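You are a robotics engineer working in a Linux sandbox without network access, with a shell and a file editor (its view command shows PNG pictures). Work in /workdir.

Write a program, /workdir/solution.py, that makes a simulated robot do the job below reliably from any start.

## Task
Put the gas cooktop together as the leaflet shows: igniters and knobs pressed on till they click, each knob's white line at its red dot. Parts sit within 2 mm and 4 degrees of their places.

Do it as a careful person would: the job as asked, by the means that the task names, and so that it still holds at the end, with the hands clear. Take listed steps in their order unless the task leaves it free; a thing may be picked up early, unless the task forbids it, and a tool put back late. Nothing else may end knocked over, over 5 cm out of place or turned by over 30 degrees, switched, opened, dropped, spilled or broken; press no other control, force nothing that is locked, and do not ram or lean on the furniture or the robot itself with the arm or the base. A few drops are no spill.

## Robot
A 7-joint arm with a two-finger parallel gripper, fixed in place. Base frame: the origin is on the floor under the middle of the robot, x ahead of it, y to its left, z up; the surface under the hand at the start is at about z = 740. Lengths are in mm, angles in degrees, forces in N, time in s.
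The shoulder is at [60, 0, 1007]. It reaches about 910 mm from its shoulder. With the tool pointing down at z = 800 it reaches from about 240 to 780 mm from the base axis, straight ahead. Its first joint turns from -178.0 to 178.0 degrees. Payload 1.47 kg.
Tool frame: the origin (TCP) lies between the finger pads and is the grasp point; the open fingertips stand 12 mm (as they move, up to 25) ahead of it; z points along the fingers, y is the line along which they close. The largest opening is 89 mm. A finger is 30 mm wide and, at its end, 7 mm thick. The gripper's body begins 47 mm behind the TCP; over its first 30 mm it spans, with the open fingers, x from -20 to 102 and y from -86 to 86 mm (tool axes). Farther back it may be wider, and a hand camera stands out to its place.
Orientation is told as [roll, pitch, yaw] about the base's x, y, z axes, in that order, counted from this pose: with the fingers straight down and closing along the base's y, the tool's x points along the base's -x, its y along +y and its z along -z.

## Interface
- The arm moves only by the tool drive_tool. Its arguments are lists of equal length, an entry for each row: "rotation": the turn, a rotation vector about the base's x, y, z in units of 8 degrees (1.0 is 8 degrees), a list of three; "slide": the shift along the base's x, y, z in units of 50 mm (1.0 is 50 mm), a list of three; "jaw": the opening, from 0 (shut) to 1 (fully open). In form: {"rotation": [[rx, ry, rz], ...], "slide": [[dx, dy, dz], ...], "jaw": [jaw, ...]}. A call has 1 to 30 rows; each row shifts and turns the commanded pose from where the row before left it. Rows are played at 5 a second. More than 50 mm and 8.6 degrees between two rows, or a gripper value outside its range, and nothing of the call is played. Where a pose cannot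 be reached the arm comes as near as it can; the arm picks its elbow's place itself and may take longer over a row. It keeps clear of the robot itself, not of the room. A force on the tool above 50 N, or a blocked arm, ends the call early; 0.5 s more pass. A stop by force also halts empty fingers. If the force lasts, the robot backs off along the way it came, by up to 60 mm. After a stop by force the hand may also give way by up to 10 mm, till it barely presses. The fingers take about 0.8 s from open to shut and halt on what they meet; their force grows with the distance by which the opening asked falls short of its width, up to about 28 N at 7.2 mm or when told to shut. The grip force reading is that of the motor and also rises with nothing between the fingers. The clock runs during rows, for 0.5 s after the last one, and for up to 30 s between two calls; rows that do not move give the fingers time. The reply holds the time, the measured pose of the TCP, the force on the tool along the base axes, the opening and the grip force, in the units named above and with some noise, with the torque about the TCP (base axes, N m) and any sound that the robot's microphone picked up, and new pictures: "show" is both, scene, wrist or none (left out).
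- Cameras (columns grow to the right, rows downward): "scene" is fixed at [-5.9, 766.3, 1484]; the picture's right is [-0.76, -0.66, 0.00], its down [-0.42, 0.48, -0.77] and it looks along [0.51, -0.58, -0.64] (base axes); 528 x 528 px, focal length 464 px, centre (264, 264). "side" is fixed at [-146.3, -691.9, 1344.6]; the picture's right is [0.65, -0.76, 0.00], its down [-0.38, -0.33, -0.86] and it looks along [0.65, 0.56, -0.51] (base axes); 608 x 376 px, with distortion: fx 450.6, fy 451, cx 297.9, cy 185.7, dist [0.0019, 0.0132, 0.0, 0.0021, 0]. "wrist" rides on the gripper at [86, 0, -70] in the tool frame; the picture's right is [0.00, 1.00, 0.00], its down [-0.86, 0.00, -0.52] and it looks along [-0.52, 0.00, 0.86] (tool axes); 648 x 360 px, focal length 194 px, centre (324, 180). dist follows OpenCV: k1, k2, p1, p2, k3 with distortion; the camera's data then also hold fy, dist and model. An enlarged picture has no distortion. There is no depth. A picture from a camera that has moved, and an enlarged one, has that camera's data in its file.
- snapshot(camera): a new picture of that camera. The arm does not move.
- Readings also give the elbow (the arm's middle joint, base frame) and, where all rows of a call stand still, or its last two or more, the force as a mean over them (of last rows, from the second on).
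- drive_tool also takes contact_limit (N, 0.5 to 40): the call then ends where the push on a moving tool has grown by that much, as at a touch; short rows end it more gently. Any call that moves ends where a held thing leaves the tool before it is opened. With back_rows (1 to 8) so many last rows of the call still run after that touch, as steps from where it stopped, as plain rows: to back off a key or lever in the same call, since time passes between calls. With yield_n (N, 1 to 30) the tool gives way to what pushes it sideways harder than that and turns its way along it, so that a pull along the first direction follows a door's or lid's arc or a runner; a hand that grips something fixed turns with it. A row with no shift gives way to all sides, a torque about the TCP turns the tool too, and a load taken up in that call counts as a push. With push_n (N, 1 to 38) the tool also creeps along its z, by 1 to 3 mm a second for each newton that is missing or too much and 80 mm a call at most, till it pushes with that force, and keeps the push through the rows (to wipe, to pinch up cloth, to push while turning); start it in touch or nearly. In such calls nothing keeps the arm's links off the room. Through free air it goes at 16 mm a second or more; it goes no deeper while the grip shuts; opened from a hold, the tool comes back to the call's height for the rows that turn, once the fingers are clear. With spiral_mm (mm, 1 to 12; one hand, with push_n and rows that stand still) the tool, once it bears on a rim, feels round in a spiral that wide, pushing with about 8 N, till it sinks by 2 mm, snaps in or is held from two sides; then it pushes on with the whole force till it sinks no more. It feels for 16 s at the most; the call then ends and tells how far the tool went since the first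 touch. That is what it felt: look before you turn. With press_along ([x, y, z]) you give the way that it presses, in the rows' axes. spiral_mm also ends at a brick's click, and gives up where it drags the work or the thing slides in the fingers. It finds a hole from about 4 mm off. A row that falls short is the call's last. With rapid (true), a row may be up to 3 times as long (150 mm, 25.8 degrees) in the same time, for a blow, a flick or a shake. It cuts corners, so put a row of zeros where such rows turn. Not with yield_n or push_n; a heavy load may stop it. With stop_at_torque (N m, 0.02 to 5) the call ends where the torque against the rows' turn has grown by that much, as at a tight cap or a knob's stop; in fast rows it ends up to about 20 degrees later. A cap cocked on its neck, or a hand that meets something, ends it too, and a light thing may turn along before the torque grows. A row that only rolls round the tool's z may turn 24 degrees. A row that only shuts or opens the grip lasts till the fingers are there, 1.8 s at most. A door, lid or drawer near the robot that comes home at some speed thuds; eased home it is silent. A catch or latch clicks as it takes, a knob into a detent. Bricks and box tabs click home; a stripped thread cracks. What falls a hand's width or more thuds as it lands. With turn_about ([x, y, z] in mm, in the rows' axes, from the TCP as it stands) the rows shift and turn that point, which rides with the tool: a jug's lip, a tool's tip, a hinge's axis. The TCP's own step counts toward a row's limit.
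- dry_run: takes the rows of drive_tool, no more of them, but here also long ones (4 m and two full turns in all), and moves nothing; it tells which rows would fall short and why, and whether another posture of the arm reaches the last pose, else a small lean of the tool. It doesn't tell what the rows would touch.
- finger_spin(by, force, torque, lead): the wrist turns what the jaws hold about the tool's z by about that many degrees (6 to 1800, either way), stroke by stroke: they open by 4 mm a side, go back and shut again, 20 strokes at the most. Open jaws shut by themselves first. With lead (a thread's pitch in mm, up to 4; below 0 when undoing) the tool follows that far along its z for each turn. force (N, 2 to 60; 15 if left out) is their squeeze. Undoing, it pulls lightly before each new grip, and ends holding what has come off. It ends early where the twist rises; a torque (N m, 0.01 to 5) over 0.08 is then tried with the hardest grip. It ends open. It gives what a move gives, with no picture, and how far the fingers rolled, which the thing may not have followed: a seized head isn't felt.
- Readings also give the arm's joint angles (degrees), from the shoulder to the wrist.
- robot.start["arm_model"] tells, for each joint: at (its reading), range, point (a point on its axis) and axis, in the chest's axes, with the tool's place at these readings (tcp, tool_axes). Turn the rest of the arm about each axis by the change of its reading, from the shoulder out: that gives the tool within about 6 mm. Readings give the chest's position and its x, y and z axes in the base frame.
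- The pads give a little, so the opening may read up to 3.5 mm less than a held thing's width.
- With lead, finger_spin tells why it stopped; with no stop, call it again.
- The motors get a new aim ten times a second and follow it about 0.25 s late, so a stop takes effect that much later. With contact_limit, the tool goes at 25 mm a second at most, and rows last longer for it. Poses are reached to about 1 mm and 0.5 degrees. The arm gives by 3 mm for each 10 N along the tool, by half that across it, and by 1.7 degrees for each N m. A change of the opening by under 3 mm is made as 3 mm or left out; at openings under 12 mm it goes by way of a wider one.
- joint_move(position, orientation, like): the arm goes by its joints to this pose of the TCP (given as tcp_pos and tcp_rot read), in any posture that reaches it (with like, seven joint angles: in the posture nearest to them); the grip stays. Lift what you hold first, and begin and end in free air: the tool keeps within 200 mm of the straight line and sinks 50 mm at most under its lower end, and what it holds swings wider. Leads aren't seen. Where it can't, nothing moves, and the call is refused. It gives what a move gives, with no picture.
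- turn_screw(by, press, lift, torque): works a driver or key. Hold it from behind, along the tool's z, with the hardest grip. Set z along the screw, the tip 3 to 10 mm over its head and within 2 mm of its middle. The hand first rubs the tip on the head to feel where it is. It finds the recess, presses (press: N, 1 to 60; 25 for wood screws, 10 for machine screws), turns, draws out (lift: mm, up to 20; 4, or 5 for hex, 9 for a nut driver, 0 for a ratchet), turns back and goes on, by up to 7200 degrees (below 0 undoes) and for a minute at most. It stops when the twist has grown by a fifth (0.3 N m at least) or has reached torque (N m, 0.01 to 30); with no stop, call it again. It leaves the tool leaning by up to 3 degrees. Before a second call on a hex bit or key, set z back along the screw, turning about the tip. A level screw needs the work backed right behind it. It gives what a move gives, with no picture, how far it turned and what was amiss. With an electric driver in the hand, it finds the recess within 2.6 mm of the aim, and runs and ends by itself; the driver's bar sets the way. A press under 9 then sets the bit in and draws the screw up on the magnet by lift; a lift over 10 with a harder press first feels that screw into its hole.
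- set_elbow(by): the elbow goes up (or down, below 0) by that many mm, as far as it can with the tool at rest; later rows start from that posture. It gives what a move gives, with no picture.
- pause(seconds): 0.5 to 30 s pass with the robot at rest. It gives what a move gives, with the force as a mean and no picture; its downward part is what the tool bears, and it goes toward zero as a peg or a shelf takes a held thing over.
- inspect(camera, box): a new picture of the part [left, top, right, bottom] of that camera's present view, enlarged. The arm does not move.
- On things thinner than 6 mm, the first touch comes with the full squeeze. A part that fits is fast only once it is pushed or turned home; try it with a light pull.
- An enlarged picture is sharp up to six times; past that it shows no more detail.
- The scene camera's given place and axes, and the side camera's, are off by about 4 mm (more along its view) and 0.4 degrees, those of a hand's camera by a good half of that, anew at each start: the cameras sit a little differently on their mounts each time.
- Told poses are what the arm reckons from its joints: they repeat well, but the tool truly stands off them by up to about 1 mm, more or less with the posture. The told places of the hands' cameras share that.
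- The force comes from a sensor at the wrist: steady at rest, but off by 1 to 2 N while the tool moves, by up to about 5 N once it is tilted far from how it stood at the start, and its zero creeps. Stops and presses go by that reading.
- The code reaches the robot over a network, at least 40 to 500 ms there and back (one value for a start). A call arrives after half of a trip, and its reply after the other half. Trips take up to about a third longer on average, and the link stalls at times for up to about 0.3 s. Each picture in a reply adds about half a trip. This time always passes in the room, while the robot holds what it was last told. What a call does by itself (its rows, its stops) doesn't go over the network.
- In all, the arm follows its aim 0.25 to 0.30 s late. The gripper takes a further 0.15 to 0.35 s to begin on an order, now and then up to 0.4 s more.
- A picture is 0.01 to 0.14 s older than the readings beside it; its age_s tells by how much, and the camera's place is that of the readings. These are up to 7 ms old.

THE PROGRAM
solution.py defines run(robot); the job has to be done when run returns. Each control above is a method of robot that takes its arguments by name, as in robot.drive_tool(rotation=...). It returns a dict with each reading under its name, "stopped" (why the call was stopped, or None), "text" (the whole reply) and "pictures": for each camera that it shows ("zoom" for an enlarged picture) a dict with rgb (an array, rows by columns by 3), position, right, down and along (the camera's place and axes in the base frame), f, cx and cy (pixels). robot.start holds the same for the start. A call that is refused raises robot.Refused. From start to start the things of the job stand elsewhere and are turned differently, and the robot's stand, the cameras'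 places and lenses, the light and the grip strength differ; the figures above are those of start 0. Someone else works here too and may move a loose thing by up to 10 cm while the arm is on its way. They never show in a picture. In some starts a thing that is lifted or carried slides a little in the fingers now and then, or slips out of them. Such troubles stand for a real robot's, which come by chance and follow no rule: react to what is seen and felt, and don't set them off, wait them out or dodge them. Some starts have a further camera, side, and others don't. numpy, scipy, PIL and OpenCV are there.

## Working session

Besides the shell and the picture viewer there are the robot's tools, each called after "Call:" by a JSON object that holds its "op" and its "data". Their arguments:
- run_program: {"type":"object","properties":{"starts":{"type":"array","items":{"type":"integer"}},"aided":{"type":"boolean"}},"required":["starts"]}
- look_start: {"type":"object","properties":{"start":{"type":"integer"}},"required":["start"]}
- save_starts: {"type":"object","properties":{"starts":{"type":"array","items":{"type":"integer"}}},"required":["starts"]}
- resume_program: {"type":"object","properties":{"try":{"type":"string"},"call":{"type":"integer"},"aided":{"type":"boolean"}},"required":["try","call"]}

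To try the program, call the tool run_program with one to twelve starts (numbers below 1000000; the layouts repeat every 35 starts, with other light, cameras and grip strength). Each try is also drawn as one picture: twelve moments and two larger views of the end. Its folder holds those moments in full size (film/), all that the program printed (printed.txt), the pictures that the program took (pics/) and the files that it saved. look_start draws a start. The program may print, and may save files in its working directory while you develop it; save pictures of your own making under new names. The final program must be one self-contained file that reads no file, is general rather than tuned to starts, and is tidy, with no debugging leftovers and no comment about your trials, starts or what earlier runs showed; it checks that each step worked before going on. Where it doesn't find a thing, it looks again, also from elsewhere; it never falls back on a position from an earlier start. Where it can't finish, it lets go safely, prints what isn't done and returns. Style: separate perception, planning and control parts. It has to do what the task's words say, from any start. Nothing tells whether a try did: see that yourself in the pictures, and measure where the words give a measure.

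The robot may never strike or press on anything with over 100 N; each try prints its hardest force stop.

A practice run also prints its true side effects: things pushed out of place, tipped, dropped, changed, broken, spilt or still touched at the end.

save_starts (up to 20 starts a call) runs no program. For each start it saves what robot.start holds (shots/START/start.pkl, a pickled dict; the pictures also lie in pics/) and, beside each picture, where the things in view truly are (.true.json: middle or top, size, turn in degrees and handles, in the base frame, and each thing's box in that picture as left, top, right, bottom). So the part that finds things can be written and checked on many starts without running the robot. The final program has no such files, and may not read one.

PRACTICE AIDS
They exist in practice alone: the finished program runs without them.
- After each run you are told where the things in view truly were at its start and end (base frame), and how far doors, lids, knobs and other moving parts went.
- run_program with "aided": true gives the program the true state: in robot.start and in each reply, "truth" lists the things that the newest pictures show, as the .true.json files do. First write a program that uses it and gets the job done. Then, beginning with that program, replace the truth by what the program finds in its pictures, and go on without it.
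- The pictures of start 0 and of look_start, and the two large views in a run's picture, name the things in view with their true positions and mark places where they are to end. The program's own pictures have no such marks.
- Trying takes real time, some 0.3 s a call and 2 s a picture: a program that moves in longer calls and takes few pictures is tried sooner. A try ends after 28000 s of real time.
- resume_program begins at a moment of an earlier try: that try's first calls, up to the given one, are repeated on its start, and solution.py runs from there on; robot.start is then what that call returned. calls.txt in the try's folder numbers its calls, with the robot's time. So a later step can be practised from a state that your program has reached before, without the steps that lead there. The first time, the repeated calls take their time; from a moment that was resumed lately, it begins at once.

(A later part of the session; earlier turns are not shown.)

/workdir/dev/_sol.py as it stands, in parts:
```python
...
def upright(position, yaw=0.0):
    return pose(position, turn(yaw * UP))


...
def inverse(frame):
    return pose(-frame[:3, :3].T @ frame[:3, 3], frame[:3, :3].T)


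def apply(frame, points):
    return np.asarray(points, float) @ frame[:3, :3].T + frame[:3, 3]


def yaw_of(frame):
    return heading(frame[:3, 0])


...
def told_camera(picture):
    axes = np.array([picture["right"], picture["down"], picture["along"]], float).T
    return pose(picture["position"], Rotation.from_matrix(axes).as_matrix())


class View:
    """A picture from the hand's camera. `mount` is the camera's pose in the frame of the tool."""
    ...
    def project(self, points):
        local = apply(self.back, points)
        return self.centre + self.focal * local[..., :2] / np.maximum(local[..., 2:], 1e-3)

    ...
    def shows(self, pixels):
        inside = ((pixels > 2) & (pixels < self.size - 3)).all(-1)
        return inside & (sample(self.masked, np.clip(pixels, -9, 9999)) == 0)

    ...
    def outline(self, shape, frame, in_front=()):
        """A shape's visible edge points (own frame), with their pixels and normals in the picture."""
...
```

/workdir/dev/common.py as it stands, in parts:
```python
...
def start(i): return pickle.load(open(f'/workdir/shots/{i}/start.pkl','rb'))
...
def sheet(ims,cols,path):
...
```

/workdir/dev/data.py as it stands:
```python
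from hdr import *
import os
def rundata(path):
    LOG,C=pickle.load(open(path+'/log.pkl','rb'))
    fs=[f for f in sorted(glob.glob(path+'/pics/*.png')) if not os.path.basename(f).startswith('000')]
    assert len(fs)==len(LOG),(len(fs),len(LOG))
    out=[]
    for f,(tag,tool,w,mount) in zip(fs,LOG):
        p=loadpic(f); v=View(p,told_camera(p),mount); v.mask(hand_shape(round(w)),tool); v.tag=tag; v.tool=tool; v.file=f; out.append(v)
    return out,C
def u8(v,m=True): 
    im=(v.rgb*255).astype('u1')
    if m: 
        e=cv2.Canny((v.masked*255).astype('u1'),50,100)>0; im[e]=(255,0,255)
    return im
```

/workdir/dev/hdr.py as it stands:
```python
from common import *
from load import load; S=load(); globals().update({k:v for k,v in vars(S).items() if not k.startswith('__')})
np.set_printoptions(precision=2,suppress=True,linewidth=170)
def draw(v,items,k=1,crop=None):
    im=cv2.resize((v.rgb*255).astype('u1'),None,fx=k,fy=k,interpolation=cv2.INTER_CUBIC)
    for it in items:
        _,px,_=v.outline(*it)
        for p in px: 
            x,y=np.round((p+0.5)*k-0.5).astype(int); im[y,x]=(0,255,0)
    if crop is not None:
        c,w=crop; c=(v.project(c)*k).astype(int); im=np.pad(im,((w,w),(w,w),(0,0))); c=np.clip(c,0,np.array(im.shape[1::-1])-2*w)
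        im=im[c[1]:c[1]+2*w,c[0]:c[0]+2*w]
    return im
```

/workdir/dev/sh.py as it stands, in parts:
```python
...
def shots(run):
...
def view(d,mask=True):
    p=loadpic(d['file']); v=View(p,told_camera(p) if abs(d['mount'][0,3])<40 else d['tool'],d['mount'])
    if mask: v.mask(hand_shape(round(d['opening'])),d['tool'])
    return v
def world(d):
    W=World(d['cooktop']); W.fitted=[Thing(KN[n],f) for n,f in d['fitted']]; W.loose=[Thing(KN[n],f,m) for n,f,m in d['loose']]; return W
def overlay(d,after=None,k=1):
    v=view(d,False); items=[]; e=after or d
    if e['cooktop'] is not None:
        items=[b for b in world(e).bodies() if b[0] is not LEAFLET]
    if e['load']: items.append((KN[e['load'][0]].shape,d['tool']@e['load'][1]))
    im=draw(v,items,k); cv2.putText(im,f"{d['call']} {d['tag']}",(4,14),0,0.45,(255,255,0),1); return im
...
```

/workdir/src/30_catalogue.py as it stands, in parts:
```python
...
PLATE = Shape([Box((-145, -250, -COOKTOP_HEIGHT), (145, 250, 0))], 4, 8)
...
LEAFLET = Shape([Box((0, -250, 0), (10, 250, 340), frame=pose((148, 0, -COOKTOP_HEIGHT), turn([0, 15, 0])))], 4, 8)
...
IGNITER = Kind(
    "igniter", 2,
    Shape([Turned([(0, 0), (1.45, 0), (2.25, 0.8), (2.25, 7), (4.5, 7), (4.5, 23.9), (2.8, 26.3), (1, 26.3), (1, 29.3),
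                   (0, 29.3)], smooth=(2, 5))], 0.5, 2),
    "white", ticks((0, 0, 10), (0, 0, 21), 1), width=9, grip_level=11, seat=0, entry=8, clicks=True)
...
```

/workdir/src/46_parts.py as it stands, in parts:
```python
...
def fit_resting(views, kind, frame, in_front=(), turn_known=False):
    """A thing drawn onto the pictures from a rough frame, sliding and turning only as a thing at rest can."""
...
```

```bash
cd /workdir; grep -v -e straighten -e '  push' runs/015_start0/out.txt | sed 's/  */ /g; s/\[ /[/g; s/ \]/]/g' | cut -c1-150
```

```text
 27 CAL [86.43 0.65 -69.93] [570.85 42.42 780.08] 0.20587627082051793 0.0772834116104488
 51 SURVEY [('pan support', 0.89), ('pan support', 0.85), ('small burner base', 0.95), ('large burner base', 0.84), ('igniter holder', 0.92), ('knob c
 59 take igniter [331.1 174.6 744.6] m 0.82 cost 0.9 open 21 w 9 grip [20.3 0. 16.] lean 0 roll 68 79
 66 again 0.86 [0.5 -0.4 0.5]
 69 down True [-0.5 -0.4 1.] [-0.1 0.1 0.3]
 70 shut 8.8 28.0 [0.1 0.1 0.3]
 78 cooktop 0.9 1376 [0.06 -0.04 0.53 0.05]
 79 staged 0.87 [2.4 -0.1 0.] -90
 79 SETBACK igniter there is no room to grip it
 91 SETBACK igniter there is no room to grip it
 94 take igniter [396.3 108.4 744.6] m 0.80 cost 8.9 open 34.3 w 29.3 grip [20.2 -9. 14.7] lean 0 roll -12 -11
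100 again 0.86 [-0.6 -0.5 1.8]
103 down True [0.7 0.2 0.6] [0. 0. 0.5]
104 shut 28.8 27.8 [0.4 0.5 1.1]
111 cooktop 0.89 2628 [0.18 0.4 -0.19 -0.03]
112 staged 0.81 [3.2 -31.7 0.] -90
112 take igniter [538.7 96.2 785.1] m 0.81 cost 2.5 open 21 w 9 grip [20.9 0. 33.] lean 60 roll -103 49
117 again 0.84 [-1. 0.2 -0.2]
120 down False [0.3 -0.2 -1.2] [0.3 0.1 2.6]
121 shut 8.8 27.8 [0.8 0.6 3.]
127 cooktop 0.78 1536 [-0.16 -0.52 -0.15 -0.08]
128 held 0.78 [1. 0.2 -0. 0.2 -0. 0.] 0.81 [2.8 0. -0.5 -0.3 -0. 0.] 0.81 [5.6 -0. -2. 0.2 7.4 -0.]
130 lag [-0.61 0.02] [0.71 0.18]
131 put True [0.4 0.1 1.7 -0.1 0.1 0.1] [0.2 0.2 0.7]
135 extra {'heard': 'snap'}
135 pressed [0.2 0.3 0.2 -0.5 -0.2 -0.2] [-3.7 -1.7 17.6] snap
140 check 0.74 [-0.2 0.2 0.]
163 SURVEY [('pan support', 0.86), ('pan support', 0.85), ('large burner base', 0.92), ('small burner base', 0.93), ('large burner crown', 0.93), ('ig
191 SURVEY [('pan support', 0.9), ('pan support', 0.86), ('small burner base', 0.94), ('large burner base', 0.84), ('igniter holder', 0.96), ('knob co
204 SETBACK igniter it is not to be seen
227 SURVEY [('pan support', 0.86), ('pan support', 0.86), ('large burner base', 0.94), ('small burner base', 0.94), ('large burner crown', 0.94), ('ig
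265 SURVEY [('pan support', 0.9), ('pan support', 0.86), ('small burner base', 0.93), ('large burner base', 0.81), ('igniter holder', 0.96), ('knob co
278 SETBACK igniter it is not to be seen
301 SURVEY [('pan support', 0.86), ('pan support', 0.85), ('large burner base', 0.95), ('small burner base', 0.94), ('igniter holder', 0.95), ('knob c
329 SURVEY [('pan support', 0.9), ('pan support', 0.87), ('small burner base', 0.94), ('large burner base', 0.84), ('igniter holder', 0.97), ('knob co
342 SETBACK igniter it is not to be seen
365 SURVEY [('pan support', 0.86), ('pan support', 0.85), ('large burner base', 0.96), ('small burner base', 0.93), ('large burner crown', 0.93), ('ig
393 SURVEY [('pan support', 0.89), ('pan support', 0.86), ('small burner base', 0.92), ('large burner base', 0.84), ('igniter holder', 0.96), ('knob c
406 SETBACK igniter it is not to be seen
413 take large burner base [473.1 381.4 749.1] m 0.82 cost 0.1 open 70 w 58 grip [0. 0. 27.7] lean 0 roll -22 30
419 again 0.89 [-0.3 -0.3 -0.1]
422 down False [0.2 0.4 1.1] [-0.7 -0.6 -0.1]
423 shut 57.6 27.7 [-0.5 -1.1 0.4]
427 cooktop 0.88 1207 [0.25 0.36 -0.23 0.13]
428 held 0.82 [-0. -0.2 -0. 0. -0. -0.3] 0.83 [-0.6 -0.1 0.9 0. 0. 0.1] 0.83 [-0.5 -0.1 0.9 0. -0.1 0.1]
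429 lag [-0.36 0.09] [0.36 -0.09]
431 put True [0.5 0.2 -0.7 -0.1 -0.1 -0.] [-0.4 -0.1 0.2]
435 check 0.84 [0.7 0.6 0.2]
440 take small burner base [483.8 -365.1 749.1] m 0.95 cost 0.1 open 58 w 46 grip [0. 0. 29.6] lean 0 roll -34 30
446 again 0.83 [0.2 0.6 -0.4]
449 down False [-0.3 -0.1 0.5] [-0.6 -0.9 0.2]
450 shut 44.4 27.9 [-0.8 -0.8 0.4]
456 cooktop 0.88 1161 [-0.54 -0.51 0.27 -0.07]
457 held 0.80 [0.3 -0.1 0. 0. 0. -0.3] 0.81 [-0.6 -0.1 0.8 0. 0. -0.5] 0.81 [-0.6 -0.1 0.8 -0. -0. -0.5]
458 lag [0.18 -0.] [-0.18 0.]
460 put True [0.1 -0.3 -0.5 0.1 0.1 -0.1] [-1.1 -0.6 0.3]
464 check 0.8 [0.8 0.1 0.9]
470 take large burner crown [463.3 529.1 748.6] m 0.84 cost 0.0 open 74.4 w 62.4 grip [0. 0. 27.2] lean 0 roll -3 0
474 again 0.8 [-0.5 -1. 0.]
477 down False [-0.3 -0.2 0.6] [-0.4 -0.6 0.]
478 shut 60.8 27.8 [-0.5 -0.4 0.2]
482 cooktop 0.86 1399 [0.27 0.51 -0.17 -0.04]
483 held 0.75 [1. 0.1 0. 0. 0. 0.] 0.79 [0.1 -0. 1. 0. 0. 0.] 0.79 [-0.3 -0. 1.2 -0. 0.8 0.]
484 lag [0.07 0.53] [-0.07 -0.53]
485 put True [0.2 -0.1 -0.9 -0.1 -0. 0.2] [-0.8 -0.6 0.1]
489 check 0.83 [1.1 -0. 0.]
494 take small burner crown [597.2 -381.7 748.6] m 0.81 cost 0.0 open 62.4 w 50.4 grip [0. 0. 29.5] lean 0 roll -5 0
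498 again 0.87 [-0.5 0.6 0.]
501 down False [-0. -0.1 0.9] [-0.6 -0.7 -0.1]
502 shut 49.6 28.0 [-0.7 -0.8 0.]
505 cooktop 0.87 1323 [-0.39 -0.07 0.48 0.03]
506 held 0.75 [1. -0.1 0. 0. 0. 0.] 0.76 [0.4 -0.1 0.7 0. 0. 0.] 0.76 [-0.1 -0.1 0.9 -0. 1.1 0.]
507 lag [-0.41 -0.36] [0.41 0.36]
508 put True [0.2 -0.5 3.2 -0.1 0.2 0.1] [-1.5 -0.6 -0.8]
513 nudged [0. -0.4 -2. -0.1 0.1 0.1] [-3.5 -1. 6.5]
518 check 0.81 [2.1 -0.6 0.]
523 take large burner cap [360.4 513.5 747.1] m 0.97 cost 0.0 open 74 w 62 grip [0. 0. 26.3] lean 0 roll 0 0
527 again 0.79 [-0.3 -0.4 0.]
530 down False [-0. -0.1 0.7] [-0.7 -0.9 0.]
531 shut 62.0 27.6 [-0.6 -0.9 0.1]
535 cooktop 0.87 1405 [0.42 0.02 -0.23 -0.01]
536 held 0.77 [0.3 -0.1 -0. 0. 0. 0.] 0.80 [-0.1 -0. 0.6 0. 0. 0.] 0.80 [-0.1 -0. 0.6 0. 0. 0.]
538 lag [0.93 0.06] [1.07 -0.16]
539 put True [0.6 0.5 -1.3 -0.1 -0.1 -0.1] [-0.2 -0.6 0.2]
543 check 0.82 [1.7 0.6 0.]
549 take small burner cap [382.7 -448.9 747.1] m 0.89 cost 0.0 open 62 w 50 grip [0. 0. 28.6] lean 0 roll 4 0
554 again 0.89 [-0.1 0.6 0.]
557 down False [-0. -0.4 0.4] [-0.4 -0.8 0.]
558 shut 50.0 28.1 [-0.5 -0.9 0.1]
564 cooktop 0.87 1345 [-0.27 -0.3 -0.11 -0.01]
565 held 0.77 [0.2 -0.1 -0. 0. 0. 0.] 0.77 [-0.2 -0. 0.5 0. 0. 0.] 0.77 [-0.1 -0. 0.4 -0. -0.1 -0.]
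566 lag [-0.33 -0.2] [0.33 0.2]
567 put True [0.7 -0.3 -0.8 -0. 0.1 -0.1] [-0.6 -0.5 -0.1]
571 check 0.81 [0.8 0. 0.]
575 take knob seal [389.2 -148.7 744.6] m 0.88 cost 0.2 open 38 w 26 grip [0. 0. 26.8] lean 0 roll 4 -5
580 again 0.82 [-0.5 0.1 0.]
583 down False [-0.7 -0.1 0.4] [-0.6 -0.6 0.1]
584 shut 24.4 27.7 [-0.4 -1. 0.3]
588 cooktop 0.85 971 [-0.58 -0.05 0.12 0.05]
589 held 0.83 [0.7 -0.2 0. 0. 0. 0.] 0.83 [1. -0.2 -0.3 0. 0. 0.] 0.84 [2.1 -0.2 -1.3 0. -1.1 0.]
590 lag [-0.01 -0.59] [0.01 0.59]
591 put True [-0.5 -0.1 17.6 0. 0.1 -0.2] [-0.8 -0.8 -0.1]
594 nudged [-0.3 -0. 17.6 0. 0.1 -0.2] [-4.2 0. 6.8]
597 cooktop 0.84 970 [0.07 -0.05 -0.37 -0.]
598 held 0.82 [0. 0. -0. 0. 0. 0.] 0.82 [0.1 0. -0.1 0. 0. 0.] 0.82 [0.5 0. -0.4 -0. -0.7 0.]
599 lag [-0.21 0.45] [0.21 -0.45]
600 put True [0. -0. 18.4 0. 0.1 -0.2] [-1. -0.9 0.2]
602 nudged [0.2 -0. 18.6 0. 0.1 -0.2] [-3.4 -0.1 5.1]
605 cooktop 0.83 970 [0.12 -0. 0.12 0.]
606 held 0.82 [-0. -0. 0. 0. 0. 0.] 0.82 [-0.2 -0. 0.2 0. 0. 0.] 0.83 [1.2 -0. -1.1 0. -1.5 0.]
607 lag [0.45 -0.03] [-0.45 0.03]
608 put True [-0.4 0. 17.8 0. 0.1 -0.2] [-0.6 -0.8 -0.2]
610 nudged [-0.1 0. 18.2 0. 0.1 -0.2] [-3.1 0. 5.1]
615 check 0.41 [-3.5 1.7 0.]
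619 take knob seal [392.5 196.8 744.6] m 0.94 cost 0.1 open 38 w 26 grip [0. 0. 26.8] lean 0 roll -11 -1
624 again 0.77 [-0.3 0.2 0.]
627 down False [0.4 -0.5 0.6] [-0.3 -0.9 0.]
628 shut 24.4 27.8 [-0.3 -0.8 0.1]
633 cooktop 0.88 950 [0.19 0.26 -0.03 0.]
634 held 0.84 [0.4 -0.2 0. 0. 0. 0.] 0.85 [0.8 -0.2 -0.5 0. 0. 0.] 0.85 [1.5 -0.2 -1.1 0. -0.8 0.]
635 lag [-0.1 -0.06] [0.1 0.06]
636 put True [0.4 0.1 18.7 -0.1 -0.1 0.2] [-0.7 -1.1 0.2]
639 nudged [0.3 0.1 18.6 -0.1 -0.2 0.2] [-2.1 0.8 5.8]
642 cooktop 0.89 954 [-0.23 0.25 -0.23 -0.01]
643 held 0.85 [0. 0. -0. 0. 0. 0.] 0.85 [-0. 0. 0.1 0. 0. 0.] 0.86 [0.9 0. -0.8 0. -1.1 0.]
644 lag [-0.13 0.13] [0.13 -0.13]
645 put True [0. -0.1 18.7 -0.1 -0.1 0.2] [-0.5 -0.8 0.2]
647 nudged [0.1 -0. 18.8 -0.2 -0.2 0.2] [-2. -1. 5.5]
650 cooktop 0.88 957 [0.08 -0.15 0.03 -0.01]
651 held 0.82 [0. -0. 0. 0. 0. 0.] 0.82 [-0.3 0. 0.4 0. 0. 0.] 0.84 [1.4 -0. -1.2 0. -1.9 0.]
652 lag [-0.12 -0.06] [0.12 0.06]
653 put True [0.2 -0.1 18.5 -0.1 -0.1 0.2] [-0.7 -0.7 0.3]
655 nudged [0.4 -0.2 18.6 -0.1 -0.1 0.2] [-3.5 0.1 6.3]
660 check 0.88 [-0.4 -0.6 0.]
665 take knob collar [381.1 6.9 744.8] m 0.91 cost 0.4 open 64 w 52 grip [0. 0. 24.2] lean 0 roll -1 -5
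671 again 0.83 [-0.5 -0.1 0.]
674 down False [-0.5 0.2 0.9] [-0.5 -1.1 0.5]
675 shut 52.0 28.0 [-0.7 -0.9 0.2]
679 cooktop 0.86 955 [-0.07 -0.47 0.47 0.04]
680 held 0.77 [-0.1 -0.1 0. 0. 0. 0.] 0.78 [-0.4 -0.1 0.4 0. 0. 0.] 0.78 [-0.3 -0.1 0.3 0. -0.1 -0.]
681 lag [0.22 -0.35] [-0.22 0.35]
682 put True [-0.4 -0.1 -0.8 -0.1 0. -0.1] [-0.4 -0.8 1.]
686 check 0.89 [0.1 -0.4 0.]
689 take knob collar [369.7 -253. 744.8] m 0.90 cost 0.0 open 64 w 52 grip [0. 0. 24.2] lean 0 roll -1 -1
694 again 0.81 [-0.2 0.2 0.]
697 down True [0.4 -0.1 5.7] [-0.8 -0.5 0.5]
697 SETBACK knob collar the fingers met something on the way down
700 take knob collar [418.8 -238.3 744.8] m 0.84 cost 0.1 open 64 w 52 grip [0. 0. 24.2] lean 0 roll -46 -1
704 again 0.68 [0. -0.1 0.]
707 down False [0.3 0.5 0.1] [-0.6 -0.8 0.3]
708 shut 50.4 27.1 [-0.5 -0.7 0.1]
713 cooktop 0.87 774 [-0.34 0.33 -0.34 0.09]
714 held 0.72 [0.3 -0.1 -0. 0. 0. 0.] 0.73 [-0.1 -0.1 0.5 0. 0. 0.] 0.73 [-0. -0.1 0.4 -0. -0.1 -0.]
715 lag [-0.22 0.2] [0.22 -0.2]
716 put True [0.4 0.1 -0.4 0. -0. -0.1] [-0.7 -0.7 0.5]
720 check 0.91 [1. -0.3 0.]
726 take burner knob [352.4 377.6 753.6] m 0.95 cost 0.2 open 23.4 w 11.4 grip [0. 0. 40.4] lean 0 roll 66 15
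731 again 0.88 [-0. -0. 0.2]
734 down False [0.3 -0.5 0.2] [-0.6 -0.5 0.2]
735 shut 12.0 28.0 [-0.6 -0.5 0.4]
741 cooktop 0.86 899 [-0.04 -0.59 -0.01 -0.06]
742 held 0.82 [-0.9 -0.1 0. -0. -0. 0.3] 0.83 [0.4 -0.1 -2.1 -0. -0. 0.5] 0.83 [0.4 -0.1 -2.3 0. 0.3 0.5]
743 lag [0.39 0.2] [-0.39 -0.2]
744 put True [0.6 0.1 1.1 -0. 0. 0.2] [-0.7 -0.7 0.6]
752 extra {'heard': 'snap'}
752 pressed [-0.1 0.2 -0.3 -0.2 -1. 0.2] [-6.6 1.9 31.7] snap
757 check 0.86 [0.6 0.3 0.]
761 take burner knob [386.6 267.2 753.6] m 0.88 cost 2.2 open 23.4 w 11.4 grip [0. 0. 40.4] lean 0 roll -137 19
769 again 0.9 [0.1 0.2 -0.1]
772 down False [-0.5 0. 1.1] [-0.5 -0.8 0.3]
773 shut 12.0 28.2 [-0.4 -0.6 0.3]
779 cooktop 0.91 694 [0.29 0.83 -0.13 -0.05]
780 held 0.86 [0.1 -0.1 0. -0. 0. 0.4] 0.86 [-0. -0.1 0.2 0. 0. 0.4] 0.86 [-0. -0.1 0. 0. 0.4 0.4]
781 lag [0.11 -0.2] [-0.11 0.2]
782 put True [-0.2 -0.1 0.1 0.2 -0. -0.2] [-0.7 -0.4 0.9]
788 extra {'heard': 'snap'}
788 pressed [-0.6 -0.3 -1.3 -0. -0.4 -0.2] [-9.8 3. 30.4] snap
793 check 0.88 [0.3 -0.3 -0.4]
797 take pan support [700.8 439.9 766.1] m 0.88 cost 0.9 open 18 w 6 grip [-50.9 0. 62.6] lean 18 roll -43 75
801 again 0.83 [0.3 0.3 0.]
804 down False [0. 0. 0.3] [-0.5 -0.8 0.2]
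805 shut 6.0 27.6 [-0.3 -0.6 0.5]
812 cooktop 0.91 794 [1.1 -0.28 0.63 -0.01]
813 held 0.71 [1.8 -0.1 0. -0. -0. 0.] 0.78 [1.5 -0.2 -1.2 -0. -0. 0.1] 0.87 [1.1 -0.1 -1.5 0. -1.4 0.2]
814 lag [-0.11 -0.17] [0.11 0.17]
815 put True [-0.2 0.3 -2.4 0.3 -0.1 -0.2] [-0.8 -1.1 -2.2]
819 check 0.81 [0.9 0.1 -0.2]
825 take pan support [783.4 -391.1 766.1] m 0.89 cost 1.7 open 18 w 6 grip [-50.9 0. 62.6] lean 18 roll -19 96
826 extra {'out of reach, approached as far as the arm can': 'row 3 (row 3: the arm is stretched; short by 5.0 mm and 3.0 degrees)'}
826 SHORT [10.1 3.6 -13. 0.5 0.5 -8.9] [-26.2 62.1 -2.7 22.3 -1. 77.2 10.5] [-0.4 -0.8 0.]
826 SETBACK pan support the arm did not get where it was sent
830 take pan support [783.4 -390.8 766.1] m 0.87 cost 1.6 open 18 w 6 grip [-50.9 0. 62.6] lean 18 roll -19 96
834 again 0.86 [-0. 0.1 -0.]
837 down False [-0.2 0.2 0.8] [-0.4 -0.8 0.3]
838 shut 6.0 27.8 [-0.5 -0.9 0.3]
846 cooktop 0.89 756 [-0.63 -0.18 0.33 0.03]
847 held 0.81 [0.8 -0.1 0. 0. -0. 0.1] 0.86 [0.5 -0.2 -1. -0. -0. 0.1] 0.87 [0.4 -0.1 -1. 0. -0.8 0.2]
849 lag [-0.25 -0.65] [0.35 -0.95]
850 put False [0.1 -0.8 -3.1 0.6 -0.1 0.1] [-0.8 -1.2 -1.1]
854 check 0.66 [1.4 -0.9 -0.1]
854 END cpu 402
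```

```bash
cd /workdir; cat > dev/o.sh <<'E'
#!/bin/bash
# usage: o.sh run from to [width]
awk -v a=${2:-0} -v b=${3:-99999} '$1>=a && $1<=b' /workdir/runs/$1*/out.txt | grep -v -e straighten -e '  push' | sed 's/  */ /g; s/\[ /[/g; s/ \]/]/g; s/-0\.\([] ]\)/0\1/g; s/\([0-9]\)\.\([] ]\)/\1\2/g' | cut -c1-${4:-130}
E
chmod +x dev/o.sh; dev/o.sh 015_start4 | grep -v -e ' lag ' -e ' cooktop 0.[89]' -e ' again 0.[789]' -e 'down False' -e ' shut' -e SURVEY
```

```text
 27 CAL [89.08 -0.68 -75.32] [373.44 432.77 779.38] 44.949342498895646 0.13647218018001042
 60 take igniter [125.2 350.4 743.9] m 0.84 cost 4.4 open 41.3 w 29.3 grip [20.2 0 14.7] lean 0 roll -66 -16
 67 down True [-0.2 0.4 0] [0.3 0.2 0.3]
 76 staged 0.82 [3.6 2 0] 135
 76 take igniter [312.5 450 783.9] m 0.82 cost 2.3 open 21 w 9 grip [20.9 0 33] lean 60 roll 76 66
 83 down True [0 0.4 -0.3] [0.4 -0.1 0.8]
 90 cooktop 0.73 1152 [-0.54 0.07 -0.11 0.05]
 91 held 0.57 [-0.9 -0.6 0 -1.3 0 0] 0.76 [2.6 -0.9 -1.3 -1.6 0 0] 0.81 [5.8 -0.8 -2.8 -2.4 5.8 -0.1]
 94 put True [-0.8 0.1 -1.1 -0.1 -0.2 0] [-0.4 0.6 0.7]
 98 pressed [-2.8 2.1 -3.1 0.1 -0.7 0] [-4 0.3 15.3] 
103 check 0.12 [0.8 0.5 0]
107 take igniter [234 275.4 743.9] m 0.83 cost 0.8 open 21 w 9 grip [20.3 0 16] lean 0 roll 58 74
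113 again 0.08 [-1.3 -3.4 0]
113 SETBACK igniter it has been moved
192 SETBACK igniter it is not to be seen
266 SETBACK igniter it is not to be seen
340 SETBACK igniter it is not to be seen
347 take large burner base [75.2 601.6 748.4] m 0.74 cost 0.0 open 70 w 58 grip [0 0 27.7] lean 0 roll -16 16
360 held 0.76 [-0.1 -0.1 0 0 0 -0.3] 0.76 [-0.6 -0.1 0.8 0 0 -0.2] 0.77 [-0.5 -0.1 0.8 0 -0.1 -0.2]
363 put True [0 -0.5 5 0.1 0.1 -0.3] [0.7 -0.3 -0.1]
365 nudged [0.1 -0.4 5 0.1 0.1 -0.3] [-0.3 -3 5.1]
369 held 0.63 [1.3 0 0 0 0 -1] 0.63 [1.2 0 0.4 0 0 -0.9] 0.83 [-1.2 -0.1 0.6 0 5.4 0.1]
371 put True [0.6 -0.2 8.3 0.2 -0.2 -0.1] [0.6 -0.4 -0.2]
375 nudged [0.4 0 7.6 0.8 -0.4 -0.2] [-0.8 -3 5.9]
379 held 0.78 [0.2 0 0 0 0 -0.1] 0.78 [0.4 0 -0.4 0 0 -0.1] 0.79 [-0.1 0 0 0 1 0.5]
381 put True [0.2 0 8.4 0.2 -0.2 -0.2] [0.6 -0.7 0.2]
383 nudged [0.1 -0.1 8 0.5 -0.3 -0.3] [-0.6 -3.7 5.6]
388 check 0.61 [0.1 -3.9 -0.5]
393 take small burner base [482.7 81.4 748.4] m 0.91 cost 0.0 open 58 w 46 grip [0 0 29.6] lean 0 roll -22 15
408 held 0.73 [-0.4 0.1 0 0 0 0.2] 0.73 [-1.1 0 1 0 0 0.3] 0.75 [-1 0 1 0 -0.1 -1.2]
411 put True [0.5 0 -0.3 0 -0.1 0] [0.6 -0.1 0.2]
415 check 0.77 [0.7 -0.1 -0.1]
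420 take large burner crown [-100.6 642.2 747.9] m 0.84 cost 0.0 open 74.4 w 62.4 grip [0 0 27.2] lean 0 roll -4 -4
433 held 0.78 [0.7 -0.1 0 0 0 0] 0.79 [0.3 -0.1 0.5 0 0 0] 0.79 [-0.1 -0.1 0.8 0 0.6 0]
436 put True [0.8 -0.2 11.5 0.1 0 0.3] [0.5 0.3 -0.1]
441 nudged [0.9 0.4 10.1 0.4 -0.1 0.2] [0.9 -1 5.5]
445 held 0.55 [1.2 0.2 0 0 0 0] 0.54 [0.7 0.2 0.8 0 0 0] 0.72 [-1.3 0 0.5 0 5.2 0]
448 put True [0.1 0.3 12 0 0.1 0.2] [0.5 -0.5 -0.4]
453 nudged [0.4 -0.1 10.3 0.1 -0.1 0.2] [0.1 -3.2 6.1]
457 held 0.54 [1.7 0.3 0 0 0 0] 0.55 [1.4 0.3 0.3 0 0 0] 0.75 [-0.6 0.1 -0.2 0 5 0]
459 put True [0.7 0.5 12.1 0 -0.1 0.2] [0.7 0 -0.1]
464 nudged [1.2 -0.5 10.6 0.1 -0.2 0.2] [-0.6 -3.2 6.6]
469 check 0.39 [-1.1 -1.4 0]
474 take small burner crown [529 -50.3 747.9] m 0.80 cost 0.0 open 62.4 w 50.4 grip [0 0 29.5] lean 0 roll -4 -5
490 held 0.78 [0.2 -0.1 0 0 0 0] 0.78 [0.2 -0.1 0 0 0 0] 0.77 [0 -0.1 0.1 0 0.4 0]
493 put True [0.1 -0.1 -1.8 -0.1 0.1 0] [0.6 0 -0.3]
497 check 0.83 [1.3 0.8 0]
502 take large burner cap [-27.4 541.8 746.4] m 0.95 cost 0.0 open 74 w 62 grip [0 0 26.3] lean 0 roll 1 -4
517 held 0.75 [0.3 0 0 0 0 0] 0.75 [0 0 0.4 0 0 0] 0.77 [0.5 -0.1 -1.2 0 -4.1 0]
519 put True [0.4 0.6 11.2 0.3 -0.1 0.1] [1 -0.1 0]
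522 nudged [-0.1 0.3 11.1 0.6 -0.2 0.2] [0.3 -1.4 6.1]
526 held 0.72 [0.1 0.1 0 0 0 0] 0.72 [0 0.1 0.1 0 0 0] 0.73 [0.3 0 -1.3 0 -4 0]
529 put True [0 0.5 11.4 0.4 -0.2 0.2] [0.7 0.5 0.1]
533 nudged [0.5 0.2 11 0.6 -0.2 0.2] [-0.1 -1.1 5.5]
537 held 0.75 [-0.1 -0.1 0 0 0 0] 0.74 [-0.3 0 0.2 0 0 0] 0.79 [-0.1 -0.2 -1 0 -3.7 0]
539 put True [-0.5 0 3.8 0.1 0.1 0.1] [0.7 -1.7 0.1]
543 nudged [-0.5 -0.2 3.3 0.6 0 0.2] [-0.2 -2.4 5.1]
548 check 0.7 [-2.4 -4 0]
553 take small burner cap [591.3 147.2 746.4] m 0.82 cost 0.0 open 62 w 50 grip [0 0 28.6] lean 0 roll 5 -5
568 held 0.78 [0.3 -0.1 0 0 0 0] 0.78 [-0.1 -0.1 0.6 0 0 0] 0.78 [0 -0.1 0.4 0 -0.2 0]
570 put True [0.4 0.1 -0.7 -0.1 0 0] [0.5 -0.2 0]
574 check 0.79 [1.3 0.9 0]
579 take knob seal [289.7 210.4 743.9] m 0.89 cost 0.4 open 38 w 26 grip [0 0 26.8] lean 0 roll -2 1
594 held 0.80 [-0.5 0 0 0 0 0] 0.80 [-0.6 0 0.1 0 0 0] 0.82 [0.7 0 -1.1 0 -1.3 0]
597 put True [-0.3 0.4 18.7 0.1 0 0.3] [0.5 -0.4 -0.3]
600 nudged [-0.3 0.3 18.8 0.3 -0.1 0.3] [-1.8 -1 5.5]
603 cooktop 0.79 1081 [0.35 0.2 0.25 -0.04]
604 held 0.80 [0 0 0 0 0 0] 0.80 [0 0 0 0 0 0] 0.81 [1 0 -0.9 0 -1.2 0]
606 put True [0.3 -0.2 18.6 0.1 0 0.3] [0.5 -0.3 -0.1]
609 nudged [0.3 -0.2 18.6 0.1 0 0.3] [-2.4 -2.1 6.4]
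613 held 0.82 [0 0 0 0 0 0] 0.82 [-0.1 0 0.1 0 0 0] 0.83 [1 0 -1 0 -1.3 0]
616 put True [-0.3 -0.1 18.5 0.1 0 0.3] [0.3 -0.6 -0.3]
619 nudged [-0.3 -0.1 18.6 0.1 0 0.3] [-2.5 -2.4 6.3]
624 check 0.0 [3.4 -0.3 0]
627 take knob seal [244.5 316.3 743.9] m 0.91 cost 2.1 open 34 w 26 grip [4 0 26.8] lean 0 roll -29 3
640 held 0.83 [0.7 0 0 0 0 0] 0.83 [1.1 0 -0.3 0 0 0] 0.84 [2.8 0 -1.9 0 -1.8 0]
643 put True [0.6 -0.1 19.3 0.1 -0.1 0.2] [0.6 -0.6 0.1]
645 nudged [0.7 -0.1 19.4 0 0 0.2] [-1.4 -2 5.9]
649 held 0.83 [0 0 0 0 0 0] 0.83 [-0.2 0 0.2 0 0 0] 0.85 [2.2 0 -2 0 -2.6 0]
652 put True [0.5 -0.1 19.2 0.1 -0.1 0.2] [0.4 -0.5 0.2]
654 nudged [0.6 0 19.2 0.1 0 0.2] [-1.6 -0.5 5.6]
658 held 0.82 [0 0 0 0 0 0] 0.82 [-0.2 0 0.2 0 0 0] 0.85 [1.9 0 -1.8 0 -2.4 0]
661 put True [1.1 0.1 19.7 0.1 -0.1 0.2] [0.8 -0.4 -0.2]
663 nudged [1.2 0.1 19.7 0 0 0.2] [-1.5 -1.7 5.8]
668 check 0.37 [-2.4 -3 0]
671 take knob collar [600.4 -8.9 744.1] m 0.82 cost 0.0 open 64 w 52 grip [0 0 24.2] lean 0 roll 1 1
683 cooktop 0.75 989 [0.27 0.01 0.68 -0.16]
684 held 0.78 [-0.1 -0.1 0 0 0 0] 0.82 [-0.7 -0.1 0.8 0 0 0] 0.85 [-0.4 -0.1 0.6 0 -0.7 0]
687 put True [0.4 -0.5 8.3 0.2 -0.1 0.1] [0.6 -0.4 0.1]
694 nudged [0.8 -0.2 5.5 0.4 -0.2 0.2] [-1.1 -1 5.5]
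697 cooktop 0.76 961 [0.36 -0.02 0.01 -0.06]
698 held 0.38 [-1.3 0 0 0 0 0] 0.42 [-0.5 -0.1 -1.3 0 0 0] 0.76 [-0.9 0 0.2 0 13.4 0]
701 put True [-0.2 0.1 8.3 0 0 0.1] [0.8 -0.5 -0.2]
707 nudged [0.3 -0.1 5.6 0.2 0 0.1] [-1.3 -1.3 5.8]
710 cooktop 0.65 1160 [-0.17 0.04 -0.49 0.11]
711 held 0.36 [-1 0.1 0 0 0 0] 0.36 [-0.6 0 -0.4 0 0 0] 0.82 [-1 0 0.3 0 14 0]
714 put True [-0.1 0.2 9.2 1.2 -1.9 0] [1 -0.8 -0.2]
720 nudged [-0.3 0 6.4 1.4 -1.9 0] [0.3 0.2 5.4]
723 extra {'out of reach, approached as far as the arm can': 'row 4 (row 4: the arm is stretched; short by 11.0 mm and 0.0 degrees
723 SHORT [2.2 2.9 33.8 -1.2 1.9 0] [33 72.7 7.6 20.1 -7 112.4 0.5] [0.7 -0.6 -1.1]
723 SETBACK knob collar the arm did not get where it was sent
724 extra {'out of reach, approached as far as the arm can': 'row 3 (row 3: the arm is stretched; short by 21.0 mm and 0.0 degrees
724 SHORT [-268.2 -147.5 24 8 -44.1 -46.2] [33.1 71.9 6.8 18.2 -5.9 114.7 0.1] [0.9 -0.8 -1.2]
724 SETBACK knob collar the arm did not get where it was sent
725 extra {'out of reach, approached as far as the arm can': 'row 2 (row 2: the arm is stretched; short by 7.0 mm and 0.0 degrees)
725 SHORT [-266.8 -146.6 11.1 8.3 -43.9 -46.2] [33.4 66.4 3.9 26.2 -3.5 112 -0.1] [1.1 -0.7 -1]
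725 SETBACK knob collar the arm did not get where it was sent
726 extra {'out of reach, approached as far as the arm can': 'row 2 (row 2: the arm is stretched; short by 10.0 mm and 0.0 degrees
726 SHORT [-266.4 -145.9 1 8.3 -43.6 -46.2] [33.6 68.2 3.8 21 -3.5 115 -0.3] [0.9 -1 -1.1]
726 SETBACK knob collar the arm did not get where it was sent
727 extra {'out of reach, approached as far as the arm can': 'row 2 (row 2: the arm is stretched; short by 7.0 mm and 0.0 degrees)
727 SHORT [-264.7 -144.7 -11.9 8.2 -43.4 -46.2] [33.5 66.1 3.7 22.8 -3.3 115.1 -0.3] [0.9 -0.8 -1]
727 SETBACK knob collar the arm did not get where it was sent
728 extra {'out of reach, approached as far as the arm can': 'row 2 (row 2: the arm is stretched; short by 14.0 mm and 0.0 degrees
728 SHORT [-263.5 -144.9 -16.8 8.2 -43.3 -46.2] [33.6 65.5 3.6 22.9 -3.2 115.5 -0.3] [1 -0.8 -1]
728 SETBACK knob collar the arm did not get where it was sent
729 extra {'out of reach, approached as far as the arm can': 'row 2 (row 2: the arm is stretched; short by 13.0 mm and 0.0 degrees
729 SHORT [-263 -143.7 -22.2 8.2 -43.1 -46.3] [33.6 64.9 3.5 22.9 -3.1 115.9 -0.4] [1.1 -1 -1.2]
729 SETBACK knob collar the arm did not get where it was sent
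730 extra {'out of reach, approached as far as the arm can': 'row 2 (row 2: the arm is stretched; short by 14.0 mm and 0.0 degrees
730 SHORT [-262 -142.6 -27.7 8.2 -43.1 -46.3] [33.5 64.3 3.5 23 -3.1 116.4 -0.4] [0.9 -1.1 -0.9]
730 SETBACK knob collar the arm did not get where it was sent
731 extra {'out of reach, approached as far as the arm can': 'row 2 (row 2: the arm is stretched; short by 12.0 mm and 0.0 degrees
731 SHORT [-246.1 40.4 -15.1 15.8 -13.8 27.3] [33.5 63.7 3.5 23.1 -3.1 116.9 -0.4] [1.1 -0.8 -1]
731 SETBACK burner knob the arm did not get where it was sent
732 extra {'out of reach, approached as far as the arm can': 'row 2 (row 2: the arm is stretched; short by 14.0 mm and 0.0 degrees
732 SHORT [-244.7 40.1 -17.8 15.8 -13.8 27.3] [33.6 63.2 3.5 23 -3 117.5 -0.3] [0.9 -0.7 -1.1]
732 SETBACK burner knob the arm did not get where it was sent
733 extra {'out of reach, approached as far as the arm can': 'row 2 (row 2: the arm is stretched; short by 8.0 mm and 0.0 degrees)
733 SHORT [-243.8 41.3 -26.5 15.5 -13.6 27.4] [33.7 62.5 3.1 22.3 -2.7 118.6 -0.4] [1.1 -0.8 -1]
733 SETBACK burner knob the arm did not get where it was sent
734 extra {'out of reach, approached as far as the arm can': 'row 2 (row 2: the arm is stretched; short by 7.0 mm and 0.0 degrees)
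734 SHORT [-243.6 41.5 -25.9 15.4 -13.5 27.4] [34.2 64.8 0.9 16.9 -0.9 121.3 -0.9] [1 -0.7 -1]
734 SETBACK burner knob the arm did not get where it was sent
740 take burner knob [43.2 475.2 752.9] m 0.85 cost 0.2 open 23.4 w 11.4 grip [0 0 40.4] lean 0 roll -60 13
754 held 0.85 [-0.1 -0.1 0 0 0 0.1] 0.85 [-0.1 -0.1 -0.1 0 0 0.1] 0.85 [-0.3 -0.1 0.4 0 -0.3 0]
756 put True [0.3 0 7.5 0.1 -0.1 0] [0.6 -0.6 -0.3]
758 nudged [0.4 0 7.6 0 0 0] [-1.5 -2 5.6]
762 held 0.86 [0 0 0 0 0 -0.1] 0.86 [0 0 0 0 0 -0.1] 0.86 [0 0 0 0 0 -0.1]
764 put True [0.2 -0.2 7.3 0.1 -0.1 0] [0.6 -1 -0.5]
766 nudged [0.3 -0.1 7.4 0 0 0] [-1.6 -2.1 5.4]
770 held 0.86 [0 0 0 0 0 0] 0.86 [0 0 0 0 0 0] 0.86 [0 0 0 0 -0.1 0]
772 put True [-0.4 0.4 6.9 0.1 -0.1 0] [0.9 -0.6 -0.7]
777 nudged [-0.1 0.1 -0.7 0 -0.1 0] [-1.4 -2 6]
784 extra {'heard': 'snap'}
784 pressed [-0.7 -0.4 -2.3 0.8 -0.9 0] [-8.4 -5.4 38] snap
789 check 0.86 [0.2 0.6 -0.1]
793 take pan support [177.3 797.3 765.4] m 0.87 cost 0.7 open 18 w 6 grip [-50.9 0 62.6] lean 18 roll 0 -26
806 held 0.78 [0 0 0 0 0 -0.1] 0.84 [-0.1 -0.1 -1.6 0 0 -0.2] 0.84 [-0.1 -0.1 -1.6 0 -0.3 -0.2]
809 put False [-0.2 0.4 -2.7 0.1 -0.3 -0.4] [0.8 0.1 -3]
813 check 0.76 [0.2 0.2 0.2]
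819 take pan support [779.7 329.1 765.4] m 0.85 cost 1.2 open 18 w 6 grip [-48.8 0 64.3] lean 10 roll 27 -5
820 extra {'out of reach, approached as far as the arm can': 'row 5 (row 5: the arm is stretched; short by 7.0 mm and 3.0 degrees)
820 SHORT [5.2 -2.1 -11.3 -1.3 1.4 4.8] [21.3 61.7 2.3 25.5 2.5 81.7 -22.7] [1.1 -0.6 0.1]
820 SETBACK pan support the arm did not get where it was sent
823 take pan support [779.6 328.6 765.4] m 0.85 cost 1.2 open 18 w 6 grip [-48.8 0 64.3] lean 10 roll 27 -5
824 extra {'out of reach, approached as far as the arm can': 'row 5 (row 5: the arm is stretched; short by 6.0 mm and 3.0 degrees)
824 SHORT [6.2 -1.7 -11.1 -1.5 1.1 5] [20.9 65 4.5 19.4 0.5 84.7 -22.1] [0.8 -0.4 0]
824 SETBACK pan support the arm did not get where it was sent
827 take pan support [779.8 329 765.4] m 0.85 cost 1.2 open 18 w 6 grip [-48.8 0 64.3] lean 10 roll 27 -5
828 extra {'out of reach, approached as far as the arm can': 'row 5 (row 5: the arm is stretched; short by 6.0 mm and 3.0 degrees)
828 SHORT [4.4 -1.3 -8.9 -0.9 1.5 4.3] [20.8 64 5.2 21.9 -0.6 83.2 -22.6] [0.5 -0.3 -0.3]
828 SETBACK pan support the arm did not get where it was sent
831 take pan support [779.9 328.9 765.4] m 0.85 cost 1.2 open 18 w 6 grip [-50.9 0 62.6] lean 18 roll 27 91
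840 extra {'out of reach, approached as far as the arm can': 'row 21 (row 21: the arm is stretched; short by 9.0 mm and 0.0 degree
840 SHORT [1.1 0.5 110.4 0 -0.2 0.4] [18.2 57.1 8.3 25.6 1.4 81.6 -27.5] [0.7 -0.1 -4]
840 SETBACK pan support the arm did not get where it was sent
841 extra {'heard': 'thud'}
842 extra {'out of reach, approached as far as the arm can': 'row 2 (row 2: the arm is stretched; short by 8.0 mm and 0.0 degrees)
842 SHORT [1.1 -0.6 51.9 -0.1 0.2 0] [18.9 61.3 8.3 17.4 1 85.4 -27.3] [0.9 -0.6 -0.1]
```

```bash
cd /workdir/dev; cat > c1.py <<'E'
from sh import *
S_=shots('015_start4'); P=np.array([316,300,744.5]); ims=[]
C=S_[113]['cooktop']; print(apply(inverse(C),P))
for c,d in S_.items():
    if c<104 or c>345: continue
    v=view(d); px=v.project(P)
    if v.shows(px[None])[0]:
        e=apply(inverse(C),v.eye)-apply(inverse(C),P); print(c,d['tag'],np.round(e))
        if e[0]<-60 and len(ims)<4:
            im=(v.rgb*255).astype('u1').copy(); cv2.circle(im,tuple(px.astype(int)),22,(0,255,0),1); ims.append(im)
d=S_[113]; ims.append(overlay(d))
ims.append(np.array(Image.open(sorted(glob.glob('/workdir/runs/015_start4/film/*'))[3]).convert('RGB'))[100:460])
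sheet(ims,2,'/tmp/a.png')
E
python c1.py | tr '\n' ';'
```

```text
[-134.27  -53.69  -34.69];107 view_from_above<find [-75.  38. 249.];119 view_from_above<find [-75.  41. 250.];133 survey<find [-23.  69. 494.];169 survey<find [ -22. -131.  495.];207 survey<find [-23.  69. 495.];243 survey<find [ -23. -131.  495.];281 survey<find [-23.  69. 495.];317 survey<find [ -23. -131.  495.];
```

View /tmp/a.png

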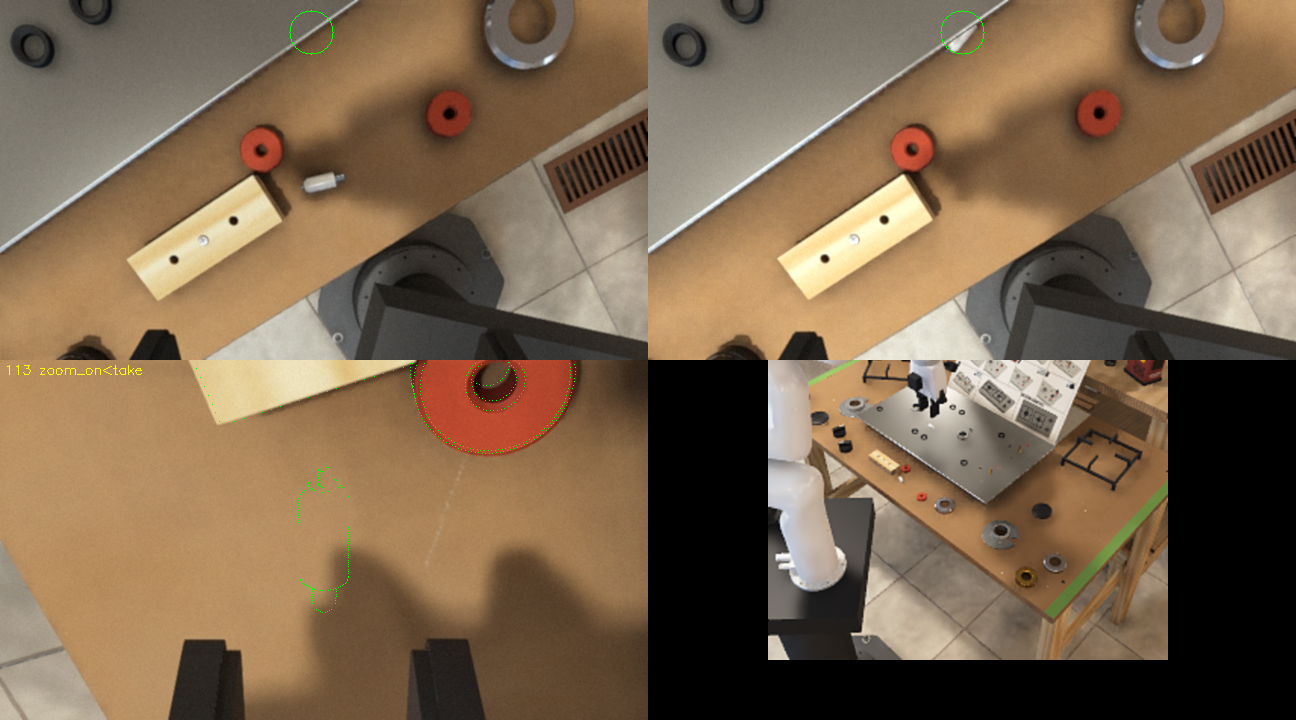

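```bash
cd /workdir/dev; cat > i1.py <<'E'
from sh import *
ims=[]
def crop(v,F,k=3,gain=2):
    v.rgb=np.clip(cv2.GaussianBlur(v.rgb,(0,0),0.6)*gain,0,1)**0.6
    im=cv2.resize((v.rgb*255).astype('u1'),None,fx=k,fy=k,interpolation=cv2.INTER_CUBIC)
    _,px,_=v.outline(IGNITER.shape,F)
    for p in px: cv2.circle(im,tuple(np.round((p+0.5)*k-0.5).astype(int)),1,(0,255,0),-1)
    c=(v.project(apply(F,(0,0,15)))*k).astype(int); im=np.pad(im,((400,400),(400,400),(0,0)))
    return im[c[1]+80:c[1]+720,c[0]+290:c[0]+510]
for r,c in (('015_start0',128),('015_start4',91)):
    d=shots(r)[c]; ims.append(crop(view(d,False),d['tool']@d['load'][1]))
S_=shots('015_start0'); d=S_[140]; ims.append(crop(view(d,False),d['fitted'][0][1],3,1))
for r,c in (('015_start0',117),('015_start4',80),('015_start0',66)):
    S_=shots(r); c=min(S_,key=lambda k:abs(k-c)); d=S_[c]; v=view(d,False)
    t=min([t for t in world(d).loose if t.kind is IGNITER],key=lambda t:np.linalg.norm(t.middle-v.eye)); t=fit_resting([v],IGNITER,t.frame); ims.append(crop(v,t.frame,3,1))
sheet(ims,6,'/tmp/a.png')
E
python i1.py
```

```text
(no output)
```

View /tmp/a.png

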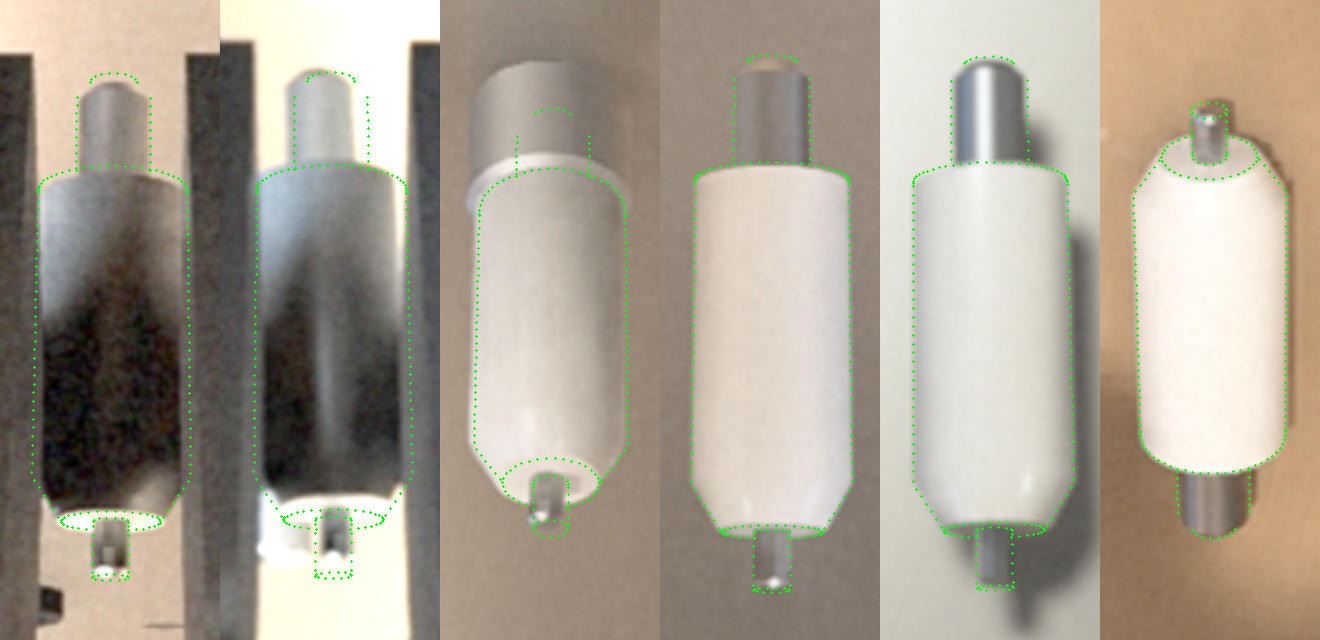

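```bash
cd /workdir/dev; cat > l1.py <<'E'
from sh import *
from data import rundata
ims=[]
for p in ['009_start0','009_start4','010_start8','010_start19','010_start23','010_start32']:
    V,C=rundata('/workdir/runs/'+p); i=int(p.split('start')[1]); s=start(i)
    B=upright([60,0,0],round(yaw_of(C)/45)*45); print(p,apply(inverse(B),C[:3,3]))
    pic=s['pictures']['scene']; v=View(pic,told_camera(pic),np.eye(4))
    ims.append(draw(v,[(LEAFLET,C),(PLATE,C)],2,(apply(C,(120,0,80)),215)))
sheet(ims,3,'/tmp/a.png')
E
python l1.py
```

```text
009_start0 [509.63  40.86 780.28]
009_start4 [526.88  82.84 779.27]
010_start8 [528.16 -17.63 779.27]
010_start19 [527.27 -14.01 779.37]
010_start23 [524.91 -16.57 779.27]
010_start32 [528.9  -15.65 779.18]
```

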